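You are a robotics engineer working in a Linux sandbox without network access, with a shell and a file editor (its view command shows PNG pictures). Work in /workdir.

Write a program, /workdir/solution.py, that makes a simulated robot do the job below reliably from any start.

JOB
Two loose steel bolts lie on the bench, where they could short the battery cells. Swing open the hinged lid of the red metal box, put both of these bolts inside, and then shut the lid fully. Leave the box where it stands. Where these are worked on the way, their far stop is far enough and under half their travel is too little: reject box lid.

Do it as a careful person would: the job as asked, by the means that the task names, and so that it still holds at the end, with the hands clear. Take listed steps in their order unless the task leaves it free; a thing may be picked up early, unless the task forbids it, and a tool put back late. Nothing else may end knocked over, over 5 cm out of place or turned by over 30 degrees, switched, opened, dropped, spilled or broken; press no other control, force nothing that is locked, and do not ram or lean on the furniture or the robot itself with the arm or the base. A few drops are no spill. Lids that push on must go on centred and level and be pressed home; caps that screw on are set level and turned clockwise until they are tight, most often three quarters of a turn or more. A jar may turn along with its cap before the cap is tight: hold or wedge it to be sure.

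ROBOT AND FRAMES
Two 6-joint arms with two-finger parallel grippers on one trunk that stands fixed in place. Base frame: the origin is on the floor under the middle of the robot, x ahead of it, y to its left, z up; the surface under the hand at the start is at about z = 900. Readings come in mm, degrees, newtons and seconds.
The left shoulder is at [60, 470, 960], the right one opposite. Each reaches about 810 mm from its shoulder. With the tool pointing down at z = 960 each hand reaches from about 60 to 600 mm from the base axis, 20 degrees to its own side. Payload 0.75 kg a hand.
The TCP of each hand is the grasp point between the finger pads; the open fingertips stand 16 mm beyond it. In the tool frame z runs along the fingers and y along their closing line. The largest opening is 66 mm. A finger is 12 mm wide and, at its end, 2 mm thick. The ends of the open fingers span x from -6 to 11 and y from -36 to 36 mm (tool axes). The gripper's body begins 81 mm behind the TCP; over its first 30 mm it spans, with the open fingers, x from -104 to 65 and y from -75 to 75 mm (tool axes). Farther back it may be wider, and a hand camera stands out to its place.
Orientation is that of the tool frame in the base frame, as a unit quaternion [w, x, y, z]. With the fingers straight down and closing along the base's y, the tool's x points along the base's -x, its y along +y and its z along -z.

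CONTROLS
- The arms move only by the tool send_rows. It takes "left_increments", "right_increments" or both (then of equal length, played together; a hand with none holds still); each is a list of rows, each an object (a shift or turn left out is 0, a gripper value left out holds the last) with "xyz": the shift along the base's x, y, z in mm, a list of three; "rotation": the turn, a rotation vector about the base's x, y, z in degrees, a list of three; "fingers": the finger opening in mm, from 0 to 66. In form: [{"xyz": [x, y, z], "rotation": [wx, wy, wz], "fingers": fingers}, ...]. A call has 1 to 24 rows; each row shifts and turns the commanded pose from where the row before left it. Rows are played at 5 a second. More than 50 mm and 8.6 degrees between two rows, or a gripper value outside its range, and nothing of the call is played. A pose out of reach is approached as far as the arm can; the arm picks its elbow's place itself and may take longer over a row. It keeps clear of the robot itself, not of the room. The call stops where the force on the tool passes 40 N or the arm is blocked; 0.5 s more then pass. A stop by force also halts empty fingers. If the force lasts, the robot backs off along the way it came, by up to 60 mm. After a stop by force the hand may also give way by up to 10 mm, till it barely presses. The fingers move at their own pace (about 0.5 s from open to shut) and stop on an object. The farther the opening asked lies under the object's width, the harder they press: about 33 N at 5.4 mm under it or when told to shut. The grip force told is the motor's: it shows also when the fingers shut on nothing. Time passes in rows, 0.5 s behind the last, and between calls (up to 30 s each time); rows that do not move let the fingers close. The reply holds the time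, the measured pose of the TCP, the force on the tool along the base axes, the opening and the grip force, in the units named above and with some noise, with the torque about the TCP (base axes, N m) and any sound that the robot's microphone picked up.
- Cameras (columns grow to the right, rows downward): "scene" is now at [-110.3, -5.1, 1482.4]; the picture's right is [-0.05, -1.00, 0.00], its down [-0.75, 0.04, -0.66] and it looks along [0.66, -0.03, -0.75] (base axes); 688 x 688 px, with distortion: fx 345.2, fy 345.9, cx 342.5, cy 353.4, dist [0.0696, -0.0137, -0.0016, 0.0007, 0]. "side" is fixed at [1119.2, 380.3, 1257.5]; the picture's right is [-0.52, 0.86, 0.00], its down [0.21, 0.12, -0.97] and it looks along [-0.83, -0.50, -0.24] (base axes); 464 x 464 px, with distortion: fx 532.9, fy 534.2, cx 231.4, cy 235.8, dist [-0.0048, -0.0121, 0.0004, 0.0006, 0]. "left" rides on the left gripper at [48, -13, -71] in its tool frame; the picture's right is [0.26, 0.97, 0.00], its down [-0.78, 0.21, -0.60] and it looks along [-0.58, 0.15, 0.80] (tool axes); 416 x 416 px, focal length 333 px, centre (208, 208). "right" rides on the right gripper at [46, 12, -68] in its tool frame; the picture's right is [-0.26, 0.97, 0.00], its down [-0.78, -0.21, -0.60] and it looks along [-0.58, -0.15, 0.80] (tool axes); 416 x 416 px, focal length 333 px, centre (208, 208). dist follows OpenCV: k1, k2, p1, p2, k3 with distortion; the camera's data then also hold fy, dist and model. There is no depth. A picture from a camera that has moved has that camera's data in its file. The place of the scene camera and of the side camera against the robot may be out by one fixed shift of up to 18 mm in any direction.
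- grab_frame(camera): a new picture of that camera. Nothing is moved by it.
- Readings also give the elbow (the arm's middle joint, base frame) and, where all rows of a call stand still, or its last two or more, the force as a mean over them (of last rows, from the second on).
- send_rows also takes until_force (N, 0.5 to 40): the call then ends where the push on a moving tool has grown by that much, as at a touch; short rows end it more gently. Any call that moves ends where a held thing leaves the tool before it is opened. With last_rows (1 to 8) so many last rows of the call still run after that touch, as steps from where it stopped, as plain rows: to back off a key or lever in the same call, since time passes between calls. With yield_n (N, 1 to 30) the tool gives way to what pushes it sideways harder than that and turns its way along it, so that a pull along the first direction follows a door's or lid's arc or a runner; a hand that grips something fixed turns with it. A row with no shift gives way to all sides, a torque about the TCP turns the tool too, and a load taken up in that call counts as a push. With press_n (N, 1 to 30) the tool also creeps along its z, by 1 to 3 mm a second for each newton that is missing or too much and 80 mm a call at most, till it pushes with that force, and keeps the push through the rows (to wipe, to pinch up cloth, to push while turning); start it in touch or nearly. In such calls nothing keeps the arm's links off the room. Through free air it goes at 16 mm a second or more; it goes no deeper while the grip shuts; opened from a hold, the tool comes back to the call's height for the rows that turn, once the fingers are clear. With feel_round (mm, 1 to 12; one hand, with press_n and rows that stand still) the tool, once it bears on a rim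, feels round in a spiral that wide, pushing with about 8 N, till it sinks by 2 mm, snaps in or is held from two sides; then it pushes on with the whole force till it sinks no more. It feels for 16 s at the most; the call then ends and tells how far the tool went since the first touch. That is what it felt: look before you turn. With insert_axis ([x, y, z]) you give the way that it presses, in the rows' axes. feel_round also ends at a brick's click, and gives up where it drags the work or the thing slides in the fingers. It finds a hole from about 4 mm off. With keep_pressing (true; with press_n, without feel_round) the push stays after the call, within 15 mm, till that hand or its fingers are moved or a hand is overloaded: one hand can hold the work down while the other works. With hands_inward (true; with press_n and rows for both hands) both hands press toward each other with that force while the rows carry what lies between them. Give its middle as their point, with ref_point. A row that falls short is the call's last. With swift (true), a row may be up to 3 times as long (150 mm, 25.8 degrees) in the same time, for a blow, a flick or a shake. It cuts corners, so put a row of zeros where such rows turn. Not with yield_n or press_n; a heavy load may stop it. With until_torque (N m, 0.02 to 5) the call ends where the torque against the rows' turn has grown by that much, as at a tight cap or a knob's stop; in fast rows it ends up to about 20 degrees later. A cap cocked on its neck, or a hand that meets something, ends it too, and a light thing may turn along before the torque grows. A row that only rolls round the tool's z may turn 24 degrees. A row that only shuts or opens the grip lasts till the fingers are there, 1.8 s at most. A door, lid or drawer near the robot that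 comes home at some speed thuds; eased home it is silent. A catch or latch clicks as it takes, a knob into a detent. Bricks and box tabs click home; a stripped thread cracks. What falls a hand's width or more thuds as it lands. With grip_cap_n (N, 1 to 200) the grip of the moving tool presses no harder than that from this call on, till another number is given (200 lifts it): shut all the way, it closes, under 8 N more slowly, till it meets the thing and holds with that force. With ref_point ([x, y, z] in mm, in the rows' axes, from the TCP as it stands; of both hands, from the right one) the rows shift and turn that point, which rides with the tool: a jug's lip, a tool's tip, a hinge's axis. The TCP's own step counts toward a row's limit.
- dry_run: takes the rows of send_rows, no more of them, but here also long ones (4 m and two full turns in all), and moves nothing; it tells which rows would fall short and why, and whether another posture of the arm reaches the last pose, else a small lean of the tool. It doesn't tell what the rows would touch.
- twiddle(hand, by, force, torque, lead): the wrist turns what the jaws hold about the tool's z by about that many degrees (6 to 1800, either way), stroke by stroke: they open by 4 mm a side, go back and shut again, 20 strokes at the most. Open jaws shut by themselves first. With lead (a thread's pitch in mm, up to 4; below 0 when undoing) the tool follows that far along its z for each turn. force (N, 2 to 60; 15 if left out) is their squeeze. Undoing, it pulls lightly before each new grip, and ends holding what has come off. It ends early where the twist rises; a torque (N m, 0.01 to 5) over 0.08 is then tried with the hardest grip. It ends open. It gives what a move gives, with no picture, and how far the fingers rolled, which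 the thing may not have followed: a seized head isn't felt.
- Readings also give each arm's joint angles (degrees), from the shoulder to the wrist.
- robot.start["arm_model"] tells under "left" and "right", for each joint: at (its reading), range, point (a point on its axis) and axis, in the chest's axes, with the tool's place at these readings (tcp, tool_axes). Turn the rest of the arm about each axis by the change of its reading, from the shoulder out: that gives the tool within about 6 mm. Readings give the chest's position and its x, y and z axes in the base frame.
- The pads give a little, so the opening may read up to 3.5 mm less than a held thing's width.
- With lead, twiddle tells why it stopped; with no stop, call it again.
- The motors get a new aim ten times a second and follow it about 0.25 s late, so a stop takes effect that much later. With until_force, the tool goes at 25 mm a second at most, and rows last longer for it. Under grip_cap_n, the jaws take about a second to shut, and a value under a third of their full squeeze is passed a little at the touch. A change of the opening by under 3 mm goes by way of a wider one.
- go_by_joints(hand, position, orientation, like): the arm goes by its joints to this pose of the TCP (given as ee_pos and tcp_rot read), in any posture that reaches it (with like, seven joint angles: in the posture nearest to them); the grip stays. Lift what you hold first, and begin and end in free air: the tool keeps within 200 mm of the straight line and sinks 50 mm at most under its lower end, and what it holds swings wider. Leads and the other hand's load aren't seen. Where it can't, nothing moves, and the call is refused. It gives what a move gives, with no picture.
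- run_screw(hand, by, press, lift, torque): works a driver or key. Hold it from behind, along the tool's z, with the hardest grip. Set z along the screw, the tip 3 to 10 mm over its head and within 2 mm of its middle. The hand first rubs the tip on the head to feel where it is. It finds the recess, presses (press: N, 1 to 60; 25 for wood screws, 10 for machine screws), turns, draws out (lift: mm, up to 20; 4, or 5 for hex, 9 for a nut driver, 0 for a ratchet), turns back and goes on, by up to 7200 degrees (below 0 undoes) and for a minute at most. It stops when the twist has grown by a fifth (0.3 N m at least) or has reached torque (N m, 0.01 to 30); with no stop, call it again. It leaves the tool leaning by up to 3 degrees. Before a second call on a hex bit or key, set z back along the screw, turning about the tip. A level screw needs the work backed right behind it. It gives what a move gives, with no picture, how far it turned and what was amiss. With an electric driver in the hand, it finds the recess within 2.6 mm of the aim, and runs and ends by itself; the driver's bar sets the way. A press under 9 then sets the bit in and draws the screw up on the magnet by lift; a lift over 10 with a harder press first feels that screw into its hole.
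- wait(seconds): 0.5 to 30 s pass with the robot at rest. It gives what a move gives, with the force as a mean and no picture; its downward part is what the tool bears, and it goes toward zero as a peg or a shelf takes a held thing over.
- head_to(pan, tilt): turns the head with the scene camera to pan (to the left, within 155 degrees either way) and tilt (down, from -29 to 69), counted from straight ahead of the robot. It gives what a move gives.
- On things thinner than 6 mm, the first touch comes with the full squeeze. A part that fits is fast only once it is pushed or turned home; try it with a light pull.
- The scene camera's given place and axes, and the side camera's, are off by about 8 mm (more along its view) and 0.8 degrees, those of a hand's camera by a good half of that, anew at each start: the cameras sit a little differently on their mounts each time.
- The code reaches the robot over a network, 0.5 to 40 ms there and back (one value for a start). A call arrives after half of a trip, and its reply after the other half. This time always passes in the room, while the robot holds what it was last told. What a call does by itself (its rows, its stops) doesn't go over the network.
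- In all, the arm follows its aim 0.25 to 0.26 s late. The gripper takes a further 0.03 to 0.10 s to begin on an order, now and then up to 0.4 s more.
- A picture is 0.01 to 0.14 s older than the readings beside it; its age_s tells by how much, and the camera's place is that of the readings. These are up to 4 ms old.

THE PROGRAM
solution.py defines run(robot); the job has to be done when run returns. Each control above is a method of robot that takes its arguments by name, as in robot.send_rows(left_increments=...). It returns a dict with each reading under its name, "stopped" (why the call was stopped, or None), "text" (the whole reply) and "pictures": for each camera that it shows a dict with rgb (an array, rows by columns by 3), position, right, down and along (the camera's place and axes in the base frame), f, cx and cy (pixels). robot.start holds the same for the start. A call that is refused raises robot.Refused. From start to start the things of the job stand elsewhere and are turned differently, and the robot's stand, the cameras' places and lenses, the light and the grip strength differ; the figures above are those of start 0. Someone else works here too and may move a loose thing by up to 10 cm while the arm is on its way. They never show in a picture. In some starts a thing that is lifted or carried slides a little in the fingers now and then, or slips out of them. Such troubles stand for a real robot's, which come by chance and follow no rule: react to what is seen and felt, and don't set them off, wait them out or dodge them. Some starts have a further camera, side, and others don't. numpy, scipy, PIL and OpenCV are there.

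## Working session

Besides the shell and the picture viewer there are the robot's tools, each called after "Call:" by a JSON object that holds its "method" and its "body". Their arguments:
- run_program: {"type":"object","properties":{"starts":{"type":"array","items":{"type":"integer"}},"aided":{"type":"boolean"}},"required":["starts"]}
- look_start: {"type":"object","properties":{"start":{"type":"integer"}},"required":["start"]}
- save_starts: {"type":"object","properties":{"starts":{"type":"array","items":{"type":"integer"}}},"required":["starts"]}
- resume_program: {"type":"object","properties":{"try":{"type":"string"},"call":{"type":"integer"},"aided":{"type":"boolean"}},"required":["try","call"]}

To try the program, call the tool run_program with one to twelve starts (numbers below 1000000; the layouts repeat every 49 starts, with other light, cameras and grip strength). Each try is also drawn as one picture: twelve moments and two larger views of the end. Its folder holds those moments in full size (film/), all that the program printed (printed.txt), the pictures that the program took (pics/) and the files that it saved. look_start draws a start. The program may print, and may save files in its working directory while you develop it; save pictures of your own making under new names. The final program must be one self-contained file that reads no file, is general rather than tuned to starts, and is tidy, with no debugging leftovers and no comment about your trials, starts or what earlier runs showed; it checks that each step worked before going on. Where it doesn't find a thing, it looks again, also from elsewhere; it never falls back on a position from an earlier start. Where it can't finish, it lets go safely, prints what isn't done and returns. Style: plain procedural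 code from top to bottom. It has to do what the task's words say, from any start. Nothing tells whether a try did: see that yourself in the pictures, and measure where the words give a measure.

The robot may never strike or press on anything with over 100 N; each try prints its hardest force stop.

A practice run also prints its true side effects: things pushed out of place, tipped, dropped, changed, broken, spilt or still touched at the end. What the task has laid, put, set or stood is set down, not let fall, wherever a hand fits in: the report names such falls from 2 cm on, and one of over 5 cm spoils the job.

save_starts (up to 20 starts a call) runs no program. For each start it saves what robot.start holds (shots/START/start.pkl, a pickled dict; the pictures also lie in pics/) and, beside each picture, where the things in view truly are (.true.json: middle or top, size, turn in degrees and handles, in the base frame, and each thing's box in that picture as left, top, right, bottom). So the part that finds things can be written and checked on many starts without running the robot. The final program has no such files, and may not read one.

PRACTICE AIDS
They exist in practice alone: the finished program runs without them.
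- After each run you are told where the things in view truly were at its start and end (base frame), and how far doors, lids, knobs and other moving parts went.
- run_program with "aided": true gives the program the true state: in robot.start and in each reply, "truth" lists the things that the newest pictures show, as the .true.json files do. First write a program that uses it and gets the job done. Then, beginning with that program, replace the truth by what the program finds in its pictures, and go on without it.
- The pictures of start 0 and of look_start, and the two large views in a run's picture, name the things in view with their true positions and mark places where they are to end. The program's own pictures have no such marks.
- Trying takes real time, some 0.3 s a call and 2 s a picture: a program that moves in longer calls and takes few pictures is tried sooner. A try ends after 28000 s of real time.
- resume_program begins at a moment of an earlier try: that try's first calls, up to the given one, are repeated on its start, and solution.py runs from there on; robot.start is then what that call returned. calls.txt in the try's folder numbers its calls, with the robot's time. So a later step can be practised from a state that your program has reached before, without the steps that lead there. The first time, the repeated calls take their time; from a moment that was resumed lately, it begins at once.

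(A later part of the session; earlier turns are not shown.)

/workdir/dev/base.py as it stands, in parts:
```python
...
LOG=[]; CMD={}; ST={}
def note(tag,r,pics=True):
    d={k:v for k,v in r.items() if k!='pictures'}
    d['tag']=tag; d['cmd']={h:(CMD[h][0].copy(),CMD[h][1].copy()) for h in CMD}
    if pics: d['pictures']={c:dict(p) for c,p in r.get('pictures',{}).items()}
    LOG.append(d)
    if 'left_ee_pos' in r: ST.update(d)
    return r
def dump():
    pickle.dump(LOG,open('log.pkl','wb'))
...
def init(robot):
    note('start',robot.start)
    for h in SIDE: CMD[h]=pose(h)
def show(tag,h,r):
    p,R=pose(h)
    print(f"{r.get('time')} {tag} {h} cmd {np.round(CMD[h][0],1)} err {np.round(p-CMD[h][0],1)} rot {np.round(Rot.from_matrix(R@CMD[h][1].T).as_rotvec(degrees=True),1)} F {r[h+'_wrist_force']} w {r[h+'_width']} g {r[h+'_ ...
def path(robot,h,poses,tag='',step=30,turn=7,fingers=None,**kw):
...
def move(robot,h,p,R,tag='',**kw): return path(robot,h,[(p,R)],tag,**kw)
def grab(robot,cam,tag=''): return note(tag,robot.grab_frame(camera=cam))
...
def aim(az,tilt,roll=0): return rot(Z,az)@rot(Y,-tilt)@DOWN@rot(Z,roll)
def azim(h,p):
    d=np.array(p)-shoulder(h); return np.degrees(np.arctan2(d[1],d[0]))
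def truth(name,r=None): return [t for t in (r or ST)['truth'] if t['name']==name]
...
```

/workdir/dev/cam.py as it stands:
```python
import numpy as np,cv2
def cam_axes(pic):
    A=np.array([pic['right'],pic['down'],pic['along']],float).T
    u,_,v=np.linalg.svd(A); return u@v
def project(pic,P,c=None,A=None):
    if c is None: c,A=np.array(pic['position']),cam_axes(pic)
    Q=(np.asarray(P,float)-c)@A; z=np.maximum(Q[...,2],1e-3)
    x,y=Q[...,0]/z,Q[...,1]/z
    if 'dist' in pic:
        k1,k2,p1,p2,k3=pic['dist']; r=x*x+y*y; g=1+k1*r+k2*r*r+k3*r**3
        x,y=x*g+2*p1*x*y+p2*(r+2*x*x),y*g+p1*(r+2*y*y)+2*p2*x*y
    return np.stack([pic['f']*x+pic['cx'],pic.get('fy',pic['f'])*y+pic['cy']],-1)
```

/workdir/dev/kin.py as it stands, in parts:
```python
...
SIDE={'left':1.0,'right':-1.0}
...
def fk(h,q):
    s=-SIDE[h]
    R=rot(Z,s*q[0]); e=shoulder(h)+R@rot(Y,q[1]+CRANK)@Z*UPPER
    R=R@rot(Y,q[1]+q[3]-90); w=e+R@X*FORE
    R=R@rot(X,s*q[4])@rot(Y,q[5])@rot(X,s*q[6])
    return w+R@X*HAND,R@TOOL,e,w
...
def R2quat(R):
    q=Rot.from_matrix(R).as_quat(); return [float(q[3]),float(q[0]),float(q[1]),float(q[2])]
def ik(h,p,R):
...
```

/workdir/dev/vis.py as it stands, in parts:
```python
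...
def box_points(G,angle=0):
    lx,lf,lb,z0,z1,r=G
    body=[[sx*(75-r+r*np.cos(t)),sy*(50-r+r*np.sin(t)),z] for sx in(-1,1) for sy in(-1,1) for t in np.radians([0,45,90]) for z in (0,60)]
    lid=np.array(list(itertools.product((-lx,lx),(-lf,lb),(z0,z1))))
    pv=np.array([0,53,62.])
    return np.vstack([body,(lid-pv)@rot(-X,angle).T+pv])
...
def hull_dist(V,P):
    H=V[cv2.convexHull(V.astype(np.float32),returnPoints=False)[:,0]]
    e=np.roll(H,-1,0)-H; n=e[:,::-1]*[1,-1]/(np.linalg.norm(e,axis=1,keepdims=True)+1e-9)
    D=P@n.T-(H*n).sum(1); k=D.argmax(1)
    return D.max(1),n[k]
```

View /workdir/my/a.png

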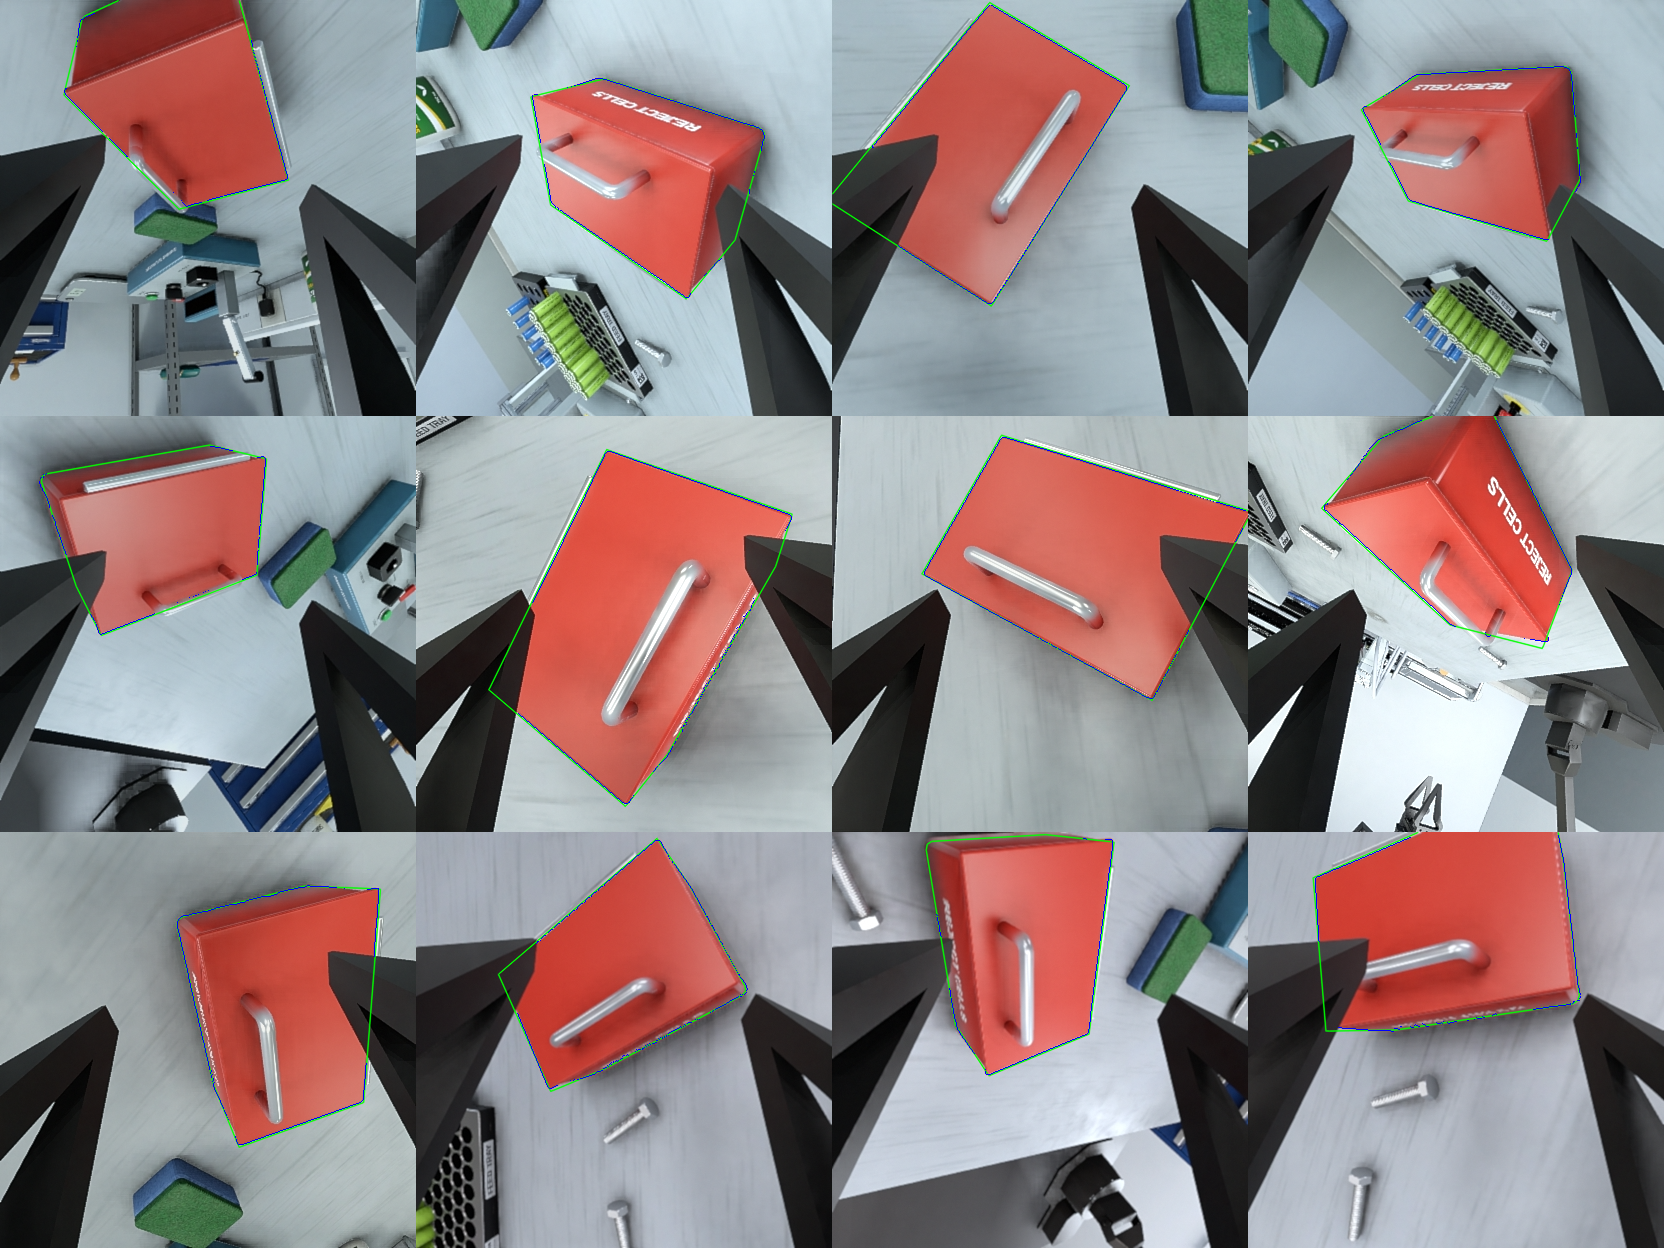

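```bash
cd /workdir; cat > dev/an5.py <<'E'
exec(open('dev/kin.py').read()+open('dev/cam.py').read()+open('dev/vis.py').read())
import pickle,sys; sys.path.insert(0,'.')
np.set_printoptions(suppress=True,linewidth=200,precision=1,formatter={'float':lambda x:f'{x:5.1f}'})
data=pickle.load(open('my/fit.pkl','rb'))
def uvs(d,x,G):
    R=Rot.from_rotvec(x[3:],degrees=True).as_matrix()@d['R']; p=d['p']+x[:3]
    return project(d['pic'],box_points(G)@d['B'].T+d['c'],p+R@d['cal'][0],R@d['cal'][1])
def fitall(G):
    tot=0
    for d in data:
        for fs in (3,.5):
            r=least_squares(lambda x:np.r_[hull_dist(uvs(d,x,G),d['E'])[0],x/[20,20,20,5,5,5]],d['x'],loss='soft_l1' if fs>1 else 'cauchy',f_scale=fs); d['x']=r.x
        d['res']=np.median(np.abs(r.fun)); d['C']=np.linalg.inv(r.jac.T@r.jac)*9; tot+=r.cost
    return tot
if len(sys.argv)>1:
  for G in [[77,52,52,61,63,5],[77,52,52,61,64,5],[77,52,52,61,65,5],[77,52,52,61,66,5],[77,52,52,61,67,5],[77,52,51,61,64,5],[76,51,51,61,63,5],[76.5,51.5,51.5,61,63,5],[78,53,53,61,64,5],[77,52,52,62,64,5],[77,52,52,61,64,4]]:
    print(G,fitall(np.array(G,float)))
fitall(np.array([77,52,52,61,64,5.]))
pickle.dump(data,open('my/fit.pkl','wb'))
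I=[0,1,3,4,5,6]
for key in sorted({(d['run'],d['h']) for d in data}):
    D=[d for d in data if (d['run'],d['h'])==key]
    def pred(d,z):
        q=d['q'].copy(); p0,R0=fk(d['h'],q)[:2]; q[I]+=z[:6]; p,R=fk(d['h'],q)[:2]
        return np.r_[p-p0+z[6:9],Rot.from_matrix(R@R0.T).as_rotvec(degrees=True)]
    for sb in (.01,30):
        f=lambda z:np.r_[np.concatenate([np.linalg.solve(np.linalg.cholesky(d['C']+np.diag([1,1,1,.1,.1,.1])),d['x']-pred(d,z)) for d in D]),z[:6]/5,z[6:]/sb]
        r=least_squares(f,np.zeros(9),loss='soft_l1'); print(key,r.x,r.cost)
        if sb>1 and key[0][-2:]=='12':
          for d in D: print('    ',d['q'][I].astype(int),d['x']-pred(d,r.x),np.sqrt(np.diag(d['C']))[:3].max().round(1))
E
python3 dev/an5.py 1
```

```text
[77, 52, 52, 61, 63, 5] 2451.5230351640307
[77, 52, 52, 61, 64, 5] 2434.2634385433253
[77, 52, 52, 61, 65, 5] 2480.1846845968203
[77, 52, 52, 61, 66, 5] 2592.961785921021
[77, 52, 52, 61, 67, 5] 2735.1107706654275
[77, 52, 51, 61, 64, 5] 2028.2526526456315
[76, 51, 51, 61, 63, 5] 2204.099653455281
[76.5, 51.5, 51.5, 61, 63, 5] 2222.7493720659068
[78, 53, 53, 61, 64, 5] 3111.3411921379407
[77, 52, 52, 62, 64, 5] 2460.180447441137
[77, 52, 52, 61, 64, 4] 2520.347929361897
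('004_start1', 'right') [  0.7  -0.3   0.0  -1.3   0.1   0.9   0.0   0.0   0.0] 68.2026307259297
('004_start1', 'right') [  0.3  -0.9   0.4  -1.2   0.6   0.5   0.8   5.9  -2.7] 64.88320240308754
('006_start12', 'left') [  1.9  -2.9   3.8  -1.6  -6.2   0.2  -0.0   0.0  -0.0] 165.54456856313348
('006_start12', 'left') [ -0.3   0.1   0.8  -0.9  -6.6  -2.0 -25.9  -3.1   9.1] 104.39719530436406
     [ 46  24  58   0  77 -24] [  1.6   0.8   0.6   0.2  -0.0  -0.4] 1.9
     [ 45  30  53  -1  78 -24] [ -7.4  -1.1  -5.3  -0.6  -2.7   1.9] 4.5
     [ 58  23  62 -16  74  17] [ -2.8   0.8  -0.8  -0.2  -0.8   0.1] 1.5
     [ 60  28  48 -12  80  20] [ -7.0  10.0  -2.8  -1.9  -1.4  -1.1] 7.7
     [ 62  22  74 -25  52 115] [ -0.1  -3.8  -0.2   0.8   0.1   0.7] 1.4
     [ 63  24  67 -27  54 108] [  0.6  -4.9  -0.8   1.1   0.3   0.9] 1.7
     [  63   38   46  -45   72 -103] [  2.2  -1.8   1.4   0.1   1.0   0.2] 1.2
     [  64   52   16  -45   84 -114] [ -0.2  -1.8  -0.8   0.2   1.4  -0.3] 3.4
     [  64   38   48  -42   72 -123] [  2.2  -2.2   1.1   0.4   0.9   0.1] 1.3
     [  63   40   40  -39   73 -126] [  2.4  -1.2   1.2  -0.0   1.2  -0.1] 1.5
     [ 36  29  54  19  83 -30] [  0.4   0.1  -0.2   0.7  -0.7  -0.2] 3.8
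     [ 30  30  54  20  84 -35] [-24.4 -21.9  10.3   8.1  -6.4   3.9] 6.7
     [ 63  20  70 -21  62  93] [ -0.9  -2.6  -0.3   0.7   0.0   0.5] 1.7
     [ 64  15  78 -24  59  98] [ -0.8  -1.9  -0.8   0.5  -0.0   0.6] 1.8
     [38 29 52 28 78 56] [  2.2  -1.4   1.2   1.5   0.6  -0.8] 2.1
     [39 21 69 25 62 52] [ -1.7  -0.5   1.0   0.8  -0.3  -0.5] 1.8
     [ 44  24  52  -1  74 -96] [  4.9   2.9   1.6  -0.5   1.1  -0.9] 8.2
     [ 41  48  15   3  95 -97] [ 10.1   4.6  44.7  -5.8  -3.7  -1.4] 7.9
('006_start12', 'right') [ -1.6  -0.2  -0.2   3.0   2.0   3.6   0.0  -0.0   0.0] 43.78187400931456
('006_start12', 'right') [ -0.4  -0.5   0.4   3.0   1.6   4.6  10.7  -8.2   0.7] 27.952002130032042
     [ 57  10  85 -20  53  54] [ -2.2   1.0  -0.5  -0.6   0.0  -0.5] 2.2
     [ 52   9  83 -17  59  49] [ -0.4  -2.5  -1.6   0.2   0.2   0.1] 5.3
     [  55   21   77  -40   46 -111] [  0.9   1.3   0.9  -0.0  -0.3  -0.1] 1.1
     [  58   25   71  -44   50 -107] [  1.3   0.8   0.3   0.4  -0.2   0.2] 0.8
     [38 23 72 33 57 82] [  0.8   1.1  -0.1  -0.0   0.7   0.2] 1.4
     [39 36 43 29 70 93] [ -0.7   1.2   0.9   0.2  -0.7  -0.1] 2.2
     [ 29  29  63  46  69 103] [  0.7   0.8  -0.2  -0.0  -0.1   0.3] 1.0
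     [29 29 69 55 59 98] [  0.7   0.9  -0.5   0.1  -0.2   0.3] 1.2
     [ 31  29  46  28  79 149] [  2.8   0.6   1.5  -0.1   0.4   0.2] 2.1
     [ 31  47  12  27  95 151] [ -0.6  -3.1   1.0   0.1   0.0   0.1] 2.2
     [  28   13   87   33   52 -121] [  0.1  -2.1  -2.6   0.5  -0.2  -0.4] 2.0
     [  26   13   92   43   52 -137] [  2.1  -2.4  -2.2   0.2   0.2  -0.1] 2.5
     [ 62  24  57 -17  86  38] [ -1.3   0.2   0.3  -0.1   0.0  -0.2] 1.8
     [ 63  28  59 -21  82  35] [ -1.2   1.1  -0.7  -0.5  -0.1  -0.2] 1.5
     [53 27 54  2 79 79] [  0.0   3.8  -0.1  -0.9   0.4  -0.2] 2.1
     [50 39 30  4 92 82] [ -0.3   1.3   0.5  -0.0   0.2  -0.1] 1.5
     [ 35  17  70  23  77 -10] [ -2.8  -1.1  -1.0  -0.3  -0.6  -0.5] 2.0
     [35 21 57 20 85 -4] [ -2.5  -1.3  -0.1  -0.3  -0.6  -0.4] 2.3
('006_start24', 'left') [ -0.7  -0.7   0.4   1.3   0.6   0.4  -0.0   0.0  -0.0] 219.22273889044547
('006_start24', 'left') [ -0.8  -0.1  -0.3   1.3   0.5   0.3  -3.2   1.8   1.4] 217.52324879990704
('006_start24', 'right') [ -0.1  -1.3   1.6   0.8  -1.6  -1.4  -0.0  -0.0   0.0] 61.802255786244054
('006_start24', 'right') [ -0.1   0.1   0.8   0.8  -1.8  -1.5  -3.9  -2.3   8.5] 55.68106507115301
('006_start42', 'left') [  0.9  -0.4   0.5  -2.7   0.0  -0.8  -0.0   0.0  -0.0] 28.82574525341104
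('006_start42', 'left') [  1.1   0.0  -0.3  -2.7   0.1  -0.7  -0.6   3.8  -0.8] 24.150526875255355
('006_start42', 'right') [  1.1  -1.0   1.0  -2.0  -1.5   1.7  -0.0  -0.0   0.0] 98.86780635891216
('006_start42', 'right') [  0.4   1.4  -0.4  -1.6  -1.8   0.8 -10.0  -2.4  12.8] 88.73440819865219
```

```bash
cd /workdir; cat > dev/an1.py <<'E'
import sys; sys.path.insert(0,'dev')
from kin import *; import pickle
np.set_printoptions(suppress=True,linewidth=200,precision=1,formatter={'float':lambda x:f'{x:5.1f}'})
I=[0,1,3,4,5,6]
for run in sys.argv[1:]:
  L=[d for d in pickle.load(open(f'runs/{run}/log.pkl','rb'))[1:] if 'left_ee_pos' in d]
  grp=[]
  for prev,d in zip(L,L[1:]):
    if d['tag']=='small':
        h=[h for h in SIDE if np.abs(d['cmd'][h][0]-prev['cmd'][h][0]).max()>0][0]
        qc=ik(h,*d['cmd'][h])[I]; q=np.array(d[h+'_joint angles'])[I]; qp=np.array(prev[h+'_joint angles'])[I]
        p,R=fk(h,d[h+'_joint angles'])[:2]
        grp.append((h,q,q-qp,q-qc,'reach' in d['text'],np.array(d[h+'_ee_pos'])-p))
    elif d['tag']=='go':
        if grp:
            E=np.array([g[3] for g in grp]); print(run[-2:],grp[0][0][0],grp[0][1].astype(int),'lo',E.min(0),'hi',E.max(0),sum(g[4] for g in grp),np.mean([g[5] for g in grp],0)); grp=[]
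        extra=[l for l in d['text'].split('\n') if not l.startswith(('left_','right_','time','chest','head','left joints','right joints','stops so'))]
        if extra: print('    go',extra[0][:150])
E
python3 dev/an1.py 006_start12 006_start42
```

```text
12 l [ 46  24  58   1  75 -24] lo [ -0.6  -0.4  -0.6   0.9   0.2  -1.1] hi [ -0.1   2.2   0.9   1.6   1.3  -0.6] 0 [  0.0  -0.1   0.1]
12 l [ 58  23  60 -16  75  17] lo [ -0.4  -1.2   0.3   0.4  -0.9  -1.0] hi [  0.1   1.2   1.9   1.1   0.2  -0.4] 0 [  0.0   0.0  -0.0]
12 l [ 62  21  75 -25  51 115] lo [  0.2  -0.7   0.1  -1.7  -0.8   1.0] hi [  0.8   2.0   1.8  -0.9   0.9   1.8] 0 [  0.1   0.1   0.1]
12 l [  63   38   47  -46   72 -103] lo [ -0.3  -2.1  -7.0   0.6  -0.0  -3.4] hi [  0.3   4.0   5.3   1.6   4.3   0.4] 1 [  0.1  -0.0  -0.2]
12 l [  64   37   49  -42   71 -123] lo [ -0.1  -1.2   0.7  -0.1   0.9  -1.2] hi [  0.5   1.9   2.5   0.7   1.7  -0.5] 0 [ -0.0   0.0   0.0]
12 l [ 35  29  54  19  83 -30] lo [ -0.6  -2.5   3.6   0.9  -2.1  -2.4] hi [ -0.4   0.1   5.2   1.3  -0.9  -1.6] 0 [  0.1  -0.0   0.1]
12 l [ 62  19  71 -21  61  93] lo [  0.4  -1.6   2.6  -1.6  -1.4   0.6] hi [  0.7   0.7   3.4  -1.2  -0.5   1.1] 0 [  0.1   0.1   0.2]
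12 l [38 29 55 28 77 54] lo [ -0.2  -0.8   3.3  -0.5  -1.8  -1.5] hi [  0.3  -0.0   4.1   0.2  -1.0  -0.8] 0 [  0.3   0.2   0.1]
12 l [ 44  25  51   0  75 -97] lo [ -0.8  -3.2   2.4   0.6  -1.9  -2.1] hi [ -0.2  -1.1   7.7   1.3   0.9  -1.1] 1 [ -0.1  -0.0   0.1]
12 r [ 57  10  86 -20  52  53] lo [ -0.4  -1.4   0.4   0.4  -0.9  -1.5] hi [  0.0   0.7   1.5   1.3  -0.3  -0.3] 0 [ -0.0  -0.2  -0.0]
12 r [  55   22   76  -41   47 -111] lo [ -0.2   0.1  -2.1   1.2   2.8  -2.9] hi [  0.4   2.2  -1.0   2.4   3.3  -1.7] 0 [ -0.1  -0.0   0.2]
12 r [38 23 71 33 57 83] lo [ -0.1  -1.9   1.7  -1.3  -1.9   0.0] hi [  0.5   0.0   3.4  -0.8  -0.7   0.8] 0 [ -0.1   0.0  -0.2]
12 r [ 29  29  62  46  68 104] lo [ -0.0  -1.0  -0.0  -2.4  -1.0   1.2] hi [  0.4   1.1   1.7  -1.5   0.2   2.1] 0 [ -0.1   0.0   0.1]
12 r [ 31  31  40  28  82 149] lo [  0.1  -3.0  -2.7  -3.3  -2.2   0.1] hi [  2.8   1.2   5.2  -0.9   2.3   2.8] 5 [ -0.1   0.0   0.2]
12 r [  28   13   89   34   51 -123] lo [  2.5  -3.0   3.3  -3.3  -1.4   3.1] hi [  3.0  -0.6   5.1  -2.5   0.1   4.2] 0 [ -0.1  -0.0  -0.1]
12 r [ 62  27  52 -17  89  38] lo [  2.1  -4.8   4.9   1.4  -4.5   3.3] hi [  2.6  -0.2  10.4   2.1  -1.7   4.8] 0 [  0.3  -0.1   0.1]
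12 r [53 27 52  2 80 80] lo [  2.6 -12.7  11.8  -0.9 -14.4   1.6] hi [  2.9  -4.7  25.7  -0.2  -7.0   2.9] 0 [  0.1  -0.2   0.1]
12 r [ 35  17  70  23  77 -11] lo [  1.6  -4.6   7.3   1.3  -4.2   0.6] hi [  2.0  -1.7   9.6   1.7  -2.7   1.1] 0 [  0.0  -0.0   0.1]
42 l [  52   22   70  -27   52 -102] lo [ -0.4   0.2  -2.3   0.7   2.4  -1.9] hi [  0.2   2.5  -0.9   1.7   3.5  -0.9] 0 [ -0.1  -0.2   0.3]
42 l [35 26 50 28 85 46] lo [ -0.3  -1.5   0.4  -0.2  -1.5  -0.5] hi [ -0.1   1.8   2.9   0.0  -0.4   0.3] 0 [ -0.2  -0.1   0.2]
42 l [ 60  17  77 -28  64   8] lo [ -0.8   0.3  -0.5   1.3  -0.2  -1.9] hi [ -0.3   1.7   0.9   2.0   0.3  -1.0] 0 [ -0.0  -0.1   0.3]
42 l [  27   45   22   25   94 -104] lo [ -0.5   1.7 -12.0  -0.6   5.3   2.2] hi [  0.4   6.2  -4.7   0.4   7.5   3.5] 1 [ -0.0  -0.0   0.3]
42 l [ 46  14  82  12  37 126] lo [  1.0  -2.6   2.1  -3.4  -2.1   3.0] hi [  1.4  -0.3   3.9  -2.4  -0.9   3.9] 0 [ -0.0   0.3   0.2]
42 l [ 25  25  65  49  66 133] lo [  0.5  -2.8   2.1  -2.8  -1.7   1.8] hi [  0.7  -0.1   3.6  -2.0  -0.9   2.7] 0 [ -0.0   0.1   0.1]
42 l [29 10 93 47 57 -1] lo [ -0.5  -2.2   1.7   1.2   0.0  -1.5] hi [ -0.1   0.3   3.4   2.5   0.7  -0.1] 0 [ -0.0   0.0  -0.1]
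42 l [ 66  21  73 -34  56 128] lo [  0.9  -2.4   2.7  -1.8  -1.7   1.7] hi [  1.0  -0.0   4.4  -1.1  -0.9   2.9] 0 [ -0.2  -0.0   0.1]
42 l [  50    9   85  -14   42 -138] lo [  1.1   0.2  -1.3  -4.7   3.5   2.1] hi [  1.7   1.5  -0.5  -1.4   4.2   5.5] 0 [ -0.1   0.1  -0.2]
42 r [ 47   6  89  -8  42 -66] lo [ -0.7  -0.4  -1.4   1.7   2.0  -3.2] hi [ -0.2   0.4  -0.3   3.0   3.0  -1.8] 0 [ -0.0  -0.1  -0.2]
42 r [ 58  14  77 -18  51 120] lo [  0.3  -1.0   0.1  -2.0  -0.1   0.6] hi [  0.6  -0.7   1.4  -1.0   1.0   1.7] 0 [ -0.0  -0.1  -0.1]
42 r [50 14 81 -8 55 -2] lo [ -0.6  -1.0  -0.4   1.3   0.3  -2.0] hi [ -0.2   1.5   1.0   2.0   1.2  -1.2] 0 [ -0.0   0.0   0.1]
42 r [  41   22   65   10   57 -144] lo [ -0.2   1.3  -2.6  -1.8   2.9   0.5] hi [  0.4   2.5  -1.6  -1.1   3.8   1.8] 0 [ -0.2  -0.1   0.2]
42 r [35 23 58 25 75  8] lo [ -0.6  -1.5   0.7   0.7  -0.5  -1.0] hi [ -0.5  -0.4   2.0   1.3   0.3  -0.3] 0 [  0.0  -0.0  -0.1]
42 r [ 50   2  99 -23  35 -56] lo [ -0.9   0.4  -1.3   4.1   1.1  -6.2] hi [ -0.3   1.1  -0.4   6.0   2.3  -4.7] 0 [  0.0  -0.0   0.4]
42 r [47 26 51  3 73 99] lo [  0.1  -1.1   0.3  -1.5  -0.7   0.1] hi [  0.7   1.3   1.8  -0.6   0.4   0.7] 0 [  0.0  -0.1   0.2]
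42 r [ 44   5  99  -8  26 -94] lo [ -0.6  -0.1  -1.5   2.5   3.1  -4.6] hi [ -0.1   1.4  -1.3   4.5   3.9  -3.0] 0 [ -0.3   0.1   0.1]
42 r [ 44  24  55  -1  70 -97] lo [ -0.6   0.6  -3.7   0.8   3.5  -1.4] hi [  0.0   3.3  -2.1   1.5   4.3  -0.5] 0 [ -0.0  -0.0  -0.2]
```

```bash
cd /workdir; cat >> dev/base.py <<'E'
def goj(robot,h,p,R,tag='j'):
    p=np.array(p,float); CMD[h]=(p,R)
    r=note(tag,robot.go_by_joints(hand=h,position=p.tolist(),orientation=R2quat(R),like=ik(h,p,R).tolist())); LOG[-1]['h']=h; show(tag,h,r); return r
E
cat > dev/e3.py <<'E'
def run(robot):
    init(robot)
    box=truth('reject box')[0]; c=np.array(box['centre'])
    rng=np.random.default_rng(int(c[0]))
    for h in SIDE: goj(robot,h,[300,470*SIDE[h],1160],aim(0,0),'park')
    grab(robot,'scene','scene')
    for h in SIDE:
        az=azim(h,c); n=0; tries=0
        while n<12 and tries<15000:
            tries+=1
            R=aim(az+rng.uniform(-60,60),rng.uniform(0,60),rng.uniform(-180,180))
            p=c+[0,0,20]-R[:,2]*rng.uniform(80,190)+R[:,0]*rng.uniform(45,80)
            q=ik(h,p,R)
            if q[3]<25 or q[1]>65 or abs(q[6])>165 or q[5]<20 or q[5]>120 or p[2]<1060 or p[0]>640: continue
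            n+=1
            try: goj(robot,h,p,R)
            except robot.Refused as e: print('refused',e); continue
            for k in range(3):
                d=rng.normal(size=7)*1.2; d[2]=0
                for j in range(3):
                    q1=ik(h,*CMD[h])+d; p1,R1=fk(h,q1)[:2]
                    if p1[2]<1040 or q1[3]<19: break
                    move(robot,h,p1,R1,'small',step=rng.choice([6,30])); LOG[-1]['h']=h
                if k==1: move(robot,h,*CMD[h],'zero'); LOG[-1]['h']=h
                if k==0: grab(robot,h,'box')
        goj(robot,h,[300,470*SIDE[h],1160],aim(0,0),'park')
    dump()
E
cat dev/kin.py dev/base.py dev/e3.py > solution.py; sed -i 's/^def show(tag,h,r):/def show(tag,h,r):\n    if not r["stopped"]: return/; s/print(r\[.text.\]); CMD/CMD/' solution.py
```

```text
(no output)
```

Call:
{"method": "run_program", "body": {"starts": [2,35,47,48], "aided": true}}

```text
start 2: the program ran to its end; ended at 262 s after 271 calls; force stops 0; side effects: none; picture: runs/007_start2/film.png
truly, at the start (base frame, mm): reject box lid middle [373.0, -48.0, 965.0], turned to -0.0 degrees (shut 0.0, open 105.0); bolt middle [584.0, 233.0, 909.0], turned 116.0 degrees; reject box middle [375.0, -46.0, 930.0], turned -43.0 degrees; bolt middle [324.0, 226.0, 909.0], turned -112.0 degrees; cleaning sponge middle [575.0, -265.0, 916.0]
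truly, at the end (base frame, mm): reject box lid middle [373.0, -48.0, 965.0], turned to -0.0 degrees (shut 0.0, open 105.0); bolt middle [584.0, 233.0, 909.0], turned 116.0 degrees; reject box middle [375.0, -46.0, 930.0], turned -43.0 degrees; bolt middle [324.0, 226.0, 909.0], turned -112.0 degrees; start button middle [650.0, -503.0, 955.0], slid to -0.0 (shut 0.0, open 4.0); bench scale tare button middle [544.0, -695.0, 919.0], slid to -0.0 (shut 0.0, open 2.0); mode dial middle [660.0, -435.0, 962.0], turned to -0.0 degrees (shut -55.0, open 55.0); cleaning sponge middle [575.0, -265.0, 916.0]; air valve middle [652.0, 600.0, 954.0], turned to 0.0 degrees (shut 90.0, open 0.0); upper bench drawer middle [395.0, 400.0, 745.0], slid to 0.0 (shut 0.0, open 290.0); bench scale middle [630.0, -640.0, 909.0], turned -90.0 degrees; analyser power switch middle [702.0, -503.0, 956.0], turned to 9.0 degrees (shut 9.0, open -9.0); contact arm middle [726.0, -350.0, 1075.0], turned to 108.0 degrees (shut 0.0, open 108.0); cell analyser middle [685.0, -420.0, 961.0], turned -90.0 degrees
truly, parts that move: reject box lid turns from 0 (shut) to 105 (open) degrees: -0 at the start, -0 to -0 on the way, -0 at the end; air valve turns from 90 (shut) to 0 (open) degrees: 0 at the start, 0 to 0 on the way, 0 at the end; upper bench drawer slides from 0 (shut) to 290 (open) mm: 0 at the start, 0 to 0 on the way, 0 at the end; start button slides from 0 (shut) to 4 (open) mm: -0 at the start, -0 to -0 on the way, -0 at the end; mode dial turns from -55 (shut) to 55 (open) degrees: -0 at the start, -0 to -0 on the way, -0 at the end; contact arm turns from 0 (shut) to 108 (open) degrees: 108 at the start, 108 to 108 on the way, 108 at the end; analyser power switch turns from 9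 (shut) to -9 (open) degrees: 9 at the start, 9 to 9 on the way, 9 at the end; bench scale tare button slides from 0 (shut) to 2 (open) mm: -0 at the start, -0 to -0 on the way, -0 at the end

start 35: the program ran to its end; ended at 244 s after 245 calls; force stops 2, the hardest at 40 N; side effects: none; picture: runs/007_start35/film.png
truly, at the start (base frame, mm): reject box lid middle [521.0, -15.0, 965.0], turned to -0.0 degrees (shut 0.0, open 105.0); bolt middle [603.0, 198.0, 909.0], turned 136.0 degrees; reject box middle [518.0, -15.0, 930.0], turned 85.0 degrees; bolt middle [297.0, 162.0, 909.0], turned 145.0 degrees; cleaning sponge middle [575.0, -315.0, 916.0]
truly, at the end (base frame, mm): reject box lid middle [521.0, -15.0, 965.0], turned to -0.0 degrees (shut 0.0, open 105.0); bolt middle [603.0, 198.0, 909.0], turned 136.0 degrees; reject box middle [518.0, -15.0, 930.0], turned 85.0 degrees; bolt middle [297.0, 162.0, 909.0], turned 145.0 degrees; cleaning sponge middle [575.0, -315.0, 916.0]; mode dial middle [660.0, -485.0, 962.0], turned to -0.0 degrees (shut -55.0, open 55.0); start button middle [650.0, -553.0, 955.0], slid to -0.0 (shut 0.0, open 4.0); air valve middle [652.0, 550.0, 954.0], turned to 0.0 degrees (shut 90.0, open 0.0); bench scale tare button middle [544.0, -745.0, 919.0], slid to -0.0 (shut 0.0, open 2.0); contact arm middle [726.0, -400.0, 1075.0], turned to 108.0 degrees (shut 0.0, open 108.0); upper bench drawer middle [395.0, 350.0, 745.0], slid to 0.0 (shut 0.0, open 290.0); cell analyser middle [685.0, -470.0, 961.0], turned -90.0 degrees
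truly, parts that move: reject box lid turns from 0 (shut) to 105 (open) degrees: -0 at the start, -0 to -0 on the way, -0 at the end; air valve turns from 90 (shut) to 0 (open) degrees: 0 at the start, 0 to 0 on the way, 0 at the end; upper bench drawer slides from 0 (shut) to 290 (open) mm: 0 at the start, 0 to 0 on the way, 0 at the end; mode dial turns from -55 (shut) to 55 (open) degrees: -0 at the start, -0 to -0 on the way, -0 at the end; start button slides from 0 (shut) to 4 (open) mm: -0 at the start, -0 to -0 on the way, -0 at the end; bench scale tare button slides from 0 (shut) to 2 (open) mm: -0 at the start, -0 to -0 on the way, -0 at the end; contact arm turns from 0 (shut) to 108 (open) degrees: 108 at the start, 108 to 108 on the way, 108 at the end; spray bottle trigger turns from 0 (shut) to 20 (open) degrees: -0 at the start, -0 to -0 on the way, -0 at the end
181.9 j right cmd [ 512.  -138.6 1071.6] err [18.5 52.   4.5] rot [-26.2 -29.6  73.8] F [-13.7, -8.6, -6.7] w 65.9 g 0.0 q [30.9, 42.2, 0.0, 28.6, 26.2, 86.1, 152.0] stop stopped (right hand): the force on the tool passed its limit at 40 N (the readings are from after the stop); the commanded pose is now the measured one pics [] {}
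188.1 small right cmd [ 554.8 -150.8 1055.5] err [ 4.6 54.6 -6.2] rot [-29.  -26.3  75.5] F [-23.9, -13.0, -11.1] w 65.9 g 0.0 q [28.7, 51.7, 0.0, 15.7, 26.3, 90.2, 156.1] stop stopped in row 3 (right hand): the force on the tool passed its limit at 40 N (the readings are from after the stop); the commanded pose is now the measured one pics [] {}

start 47: the program ran to its end; ended at 279 s after 282 calls; force stops 0; side effects: none; picture: runs/007_start47/film.png
truly, at the start (base frame, mm): reject box lid middle [521.0, 6.0, 965.0], turned to -0.0 degrees (shut 0.0, open 105.0); bolt middle [640.0, 159.0, 909.0], turned 87.0 degrees; reject box middle [522.0, 9.0, 930.0], turned -26.0 degrees; bolt middle [431.0, 275.0, 909.0], turned -126.0 degrees; cleaning sponge middle [575.0, -215.0, 916.0]
truly, at the end (base frame, mm): reject box lid middle [521.0, 6.0, 965.0], turned to -0.0 degrees (shut 0.0, open 105.0); bolt middle [640.0, 159.0, 909.0], turned 87.0 degrees; reject box middle [522.0, 9.0, 930.0], turned -26.0 degrees; bolt middle [431.0, 275.0, 909.0], turned -126.0 degrees; bench scale tare button middle [544.0, -645.0, 919.0], slid to -0.0 (shut 0.0, open 2.0); start button middle [650.0, -453.0, 955.0], slid to -0.0 (shut 0.0, open 4.0); mode dial middle [660.0, -385.0, 962.0], turned to -0.0 degrees (shut -55.0, open 55.0); bench scale middle [630.0, -590.0, 909.0], turned -90.0 degrees; upper bench drawer middle [395.0, 450.0, 745.0], slid to 0.0 (shut 0.0, open 290.0); cleaning sponge middle [575.0, -215.0, 916.0]; analyser power switch middle [702.0, -453.0, 956.0], turned to 9.0 degrees (shut 9.0, open -9.0); air valve middle [652.0, 650.0, 954.0], turned to 0.0 degrees (shut 90.0, open 0.0)
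truly, parts that move: reject box lid turns from 0 (shut) to 105 (open) degrees: -0 at the start, -0 to -0 on the way, -0 at the end; upper bench drawer slides from 0 (shut) to 290 (open) mm: 0 at the start, 0 to 0 on the way, 0 at the end; mode dial turns from -55 (shut) to 55 (open) degrees: -0 at the start, -0 to -0 on the way, -0 at the end; analyser power switch turns from 9 (shut) to -9 (open) degrees: 9 at the start, 9 to 9 on the way, 9 at the end; start button slides from 0 (shut) to 4 (open) mm: -0 at the start, -0 to -0 on the way, -0 at the end; air valve turns from 90 (shut) to 0 (open) degrees: 0 at the start, 0 to 0 on the way, 0 at the end; contact arm turns from 0 (shut) to 108 (open) degrees: 108 at the start, 108 to 108 on the way, 108 at the end; spray bottle trigger turns from 0 (shut) to 20 (open) degrees: -0 at the start, -0 to -0 on the way, -0 at the end

start 48: the program ran to its end; ended at 253 s after 253 calls; force stops 0; side effects: none; picture: runs/007_start48/film.png
truly, at the start (base frame, mm): reject box lid middle [459.0, -41.0, 965.0], turned to -0.0 degrees (shut 0.0, open 105.0); bolt middle [614.0, 94.0, 909.0], turned 106.0 degrees; reject box middle [457.0, -43.0, 930.0], turned 130.0 degrees; bolt middle [417.0, 161.0, 909.0], turned 152.0 degrees; cleaning sponge middle [575.0, -215.0, 916.0]
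truly, at the end (base frame, mm): reject box lid middle [459.0, -41.0, 965.0], turned to -0.0 degrees (shut 0.0, open 105.0); bolt middle [614.0, 94.0, 909.0], turned 106.0 degrees; reject box middle [457.0, -43.0, 930.0], turned 130.0 degrees; bolt middle [417.0, 161.0, 909.0], turned 152.0 degrees; bench scale tare button middle [544.0, -645.0, 919.0], slid to -0.0 (shut 0.0, open 2.0); start button middle [650.0, -453.0, 955.0], slid to -0.0 (shut 0.0, open 4.0); mode dial middle [660.0, -385.0, 962.0], turned to -0.0 degrees (shut -55.0, open 55.0); upper bench drawer middle [395.0, 450.0, 745.0], slid to 0.0 (shut 0.0, open 290.0); bench scale middle [630.0, -590.0, 909.0], turned -90.0 degrees; cleaning sponge middle [575.0, -215.0, 916.0]; air valve middle [652.0, 650.0, 954.0], turned to 0.0 degrees (shut 90.0, open 0.0); analyser power switch middle [702.0, -453.0, 956.0], turned to 9.0 degrees (shut 9.0, open -9.0)
truly, parts that move: reject box lid turns from 0 (shut) to 105 (open) degrees: -0 at the start, -0 to -0 on the way, -0 at the end; upper bench drawer slides from 0 (shut) to 290 (open) mm: 0 at the start, 0 to 0 on the way, 0 at the end; air valve turns from 90 (shut) to 0 (open) degrees: 0 at the start, 0 to 0 on the way, 0 at the end; bench scale tare button slides from 0 (shut) to 2 (open) mm: -0 at the start, -0 to -0 on the way, -0 at the end; start button slides from 0 (shut) to 4 (open) mm: -0 at the start, -0 to -0 on the way, -0 at the end; mode dial turns from -55 (shut) to 55 (open) degrees: -0 at the start, -0 to -0 on the way, -0 at the end; analyser power switch turns from 9 (shut) to -9 (open) degrees: 9 at the start, 9 to 9 on the way, 9 at the end; contact arm turns from 0 (shut) to 108 (open) degrees: 108 at the start, 108 to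 108 on the way, 108 at the end
```

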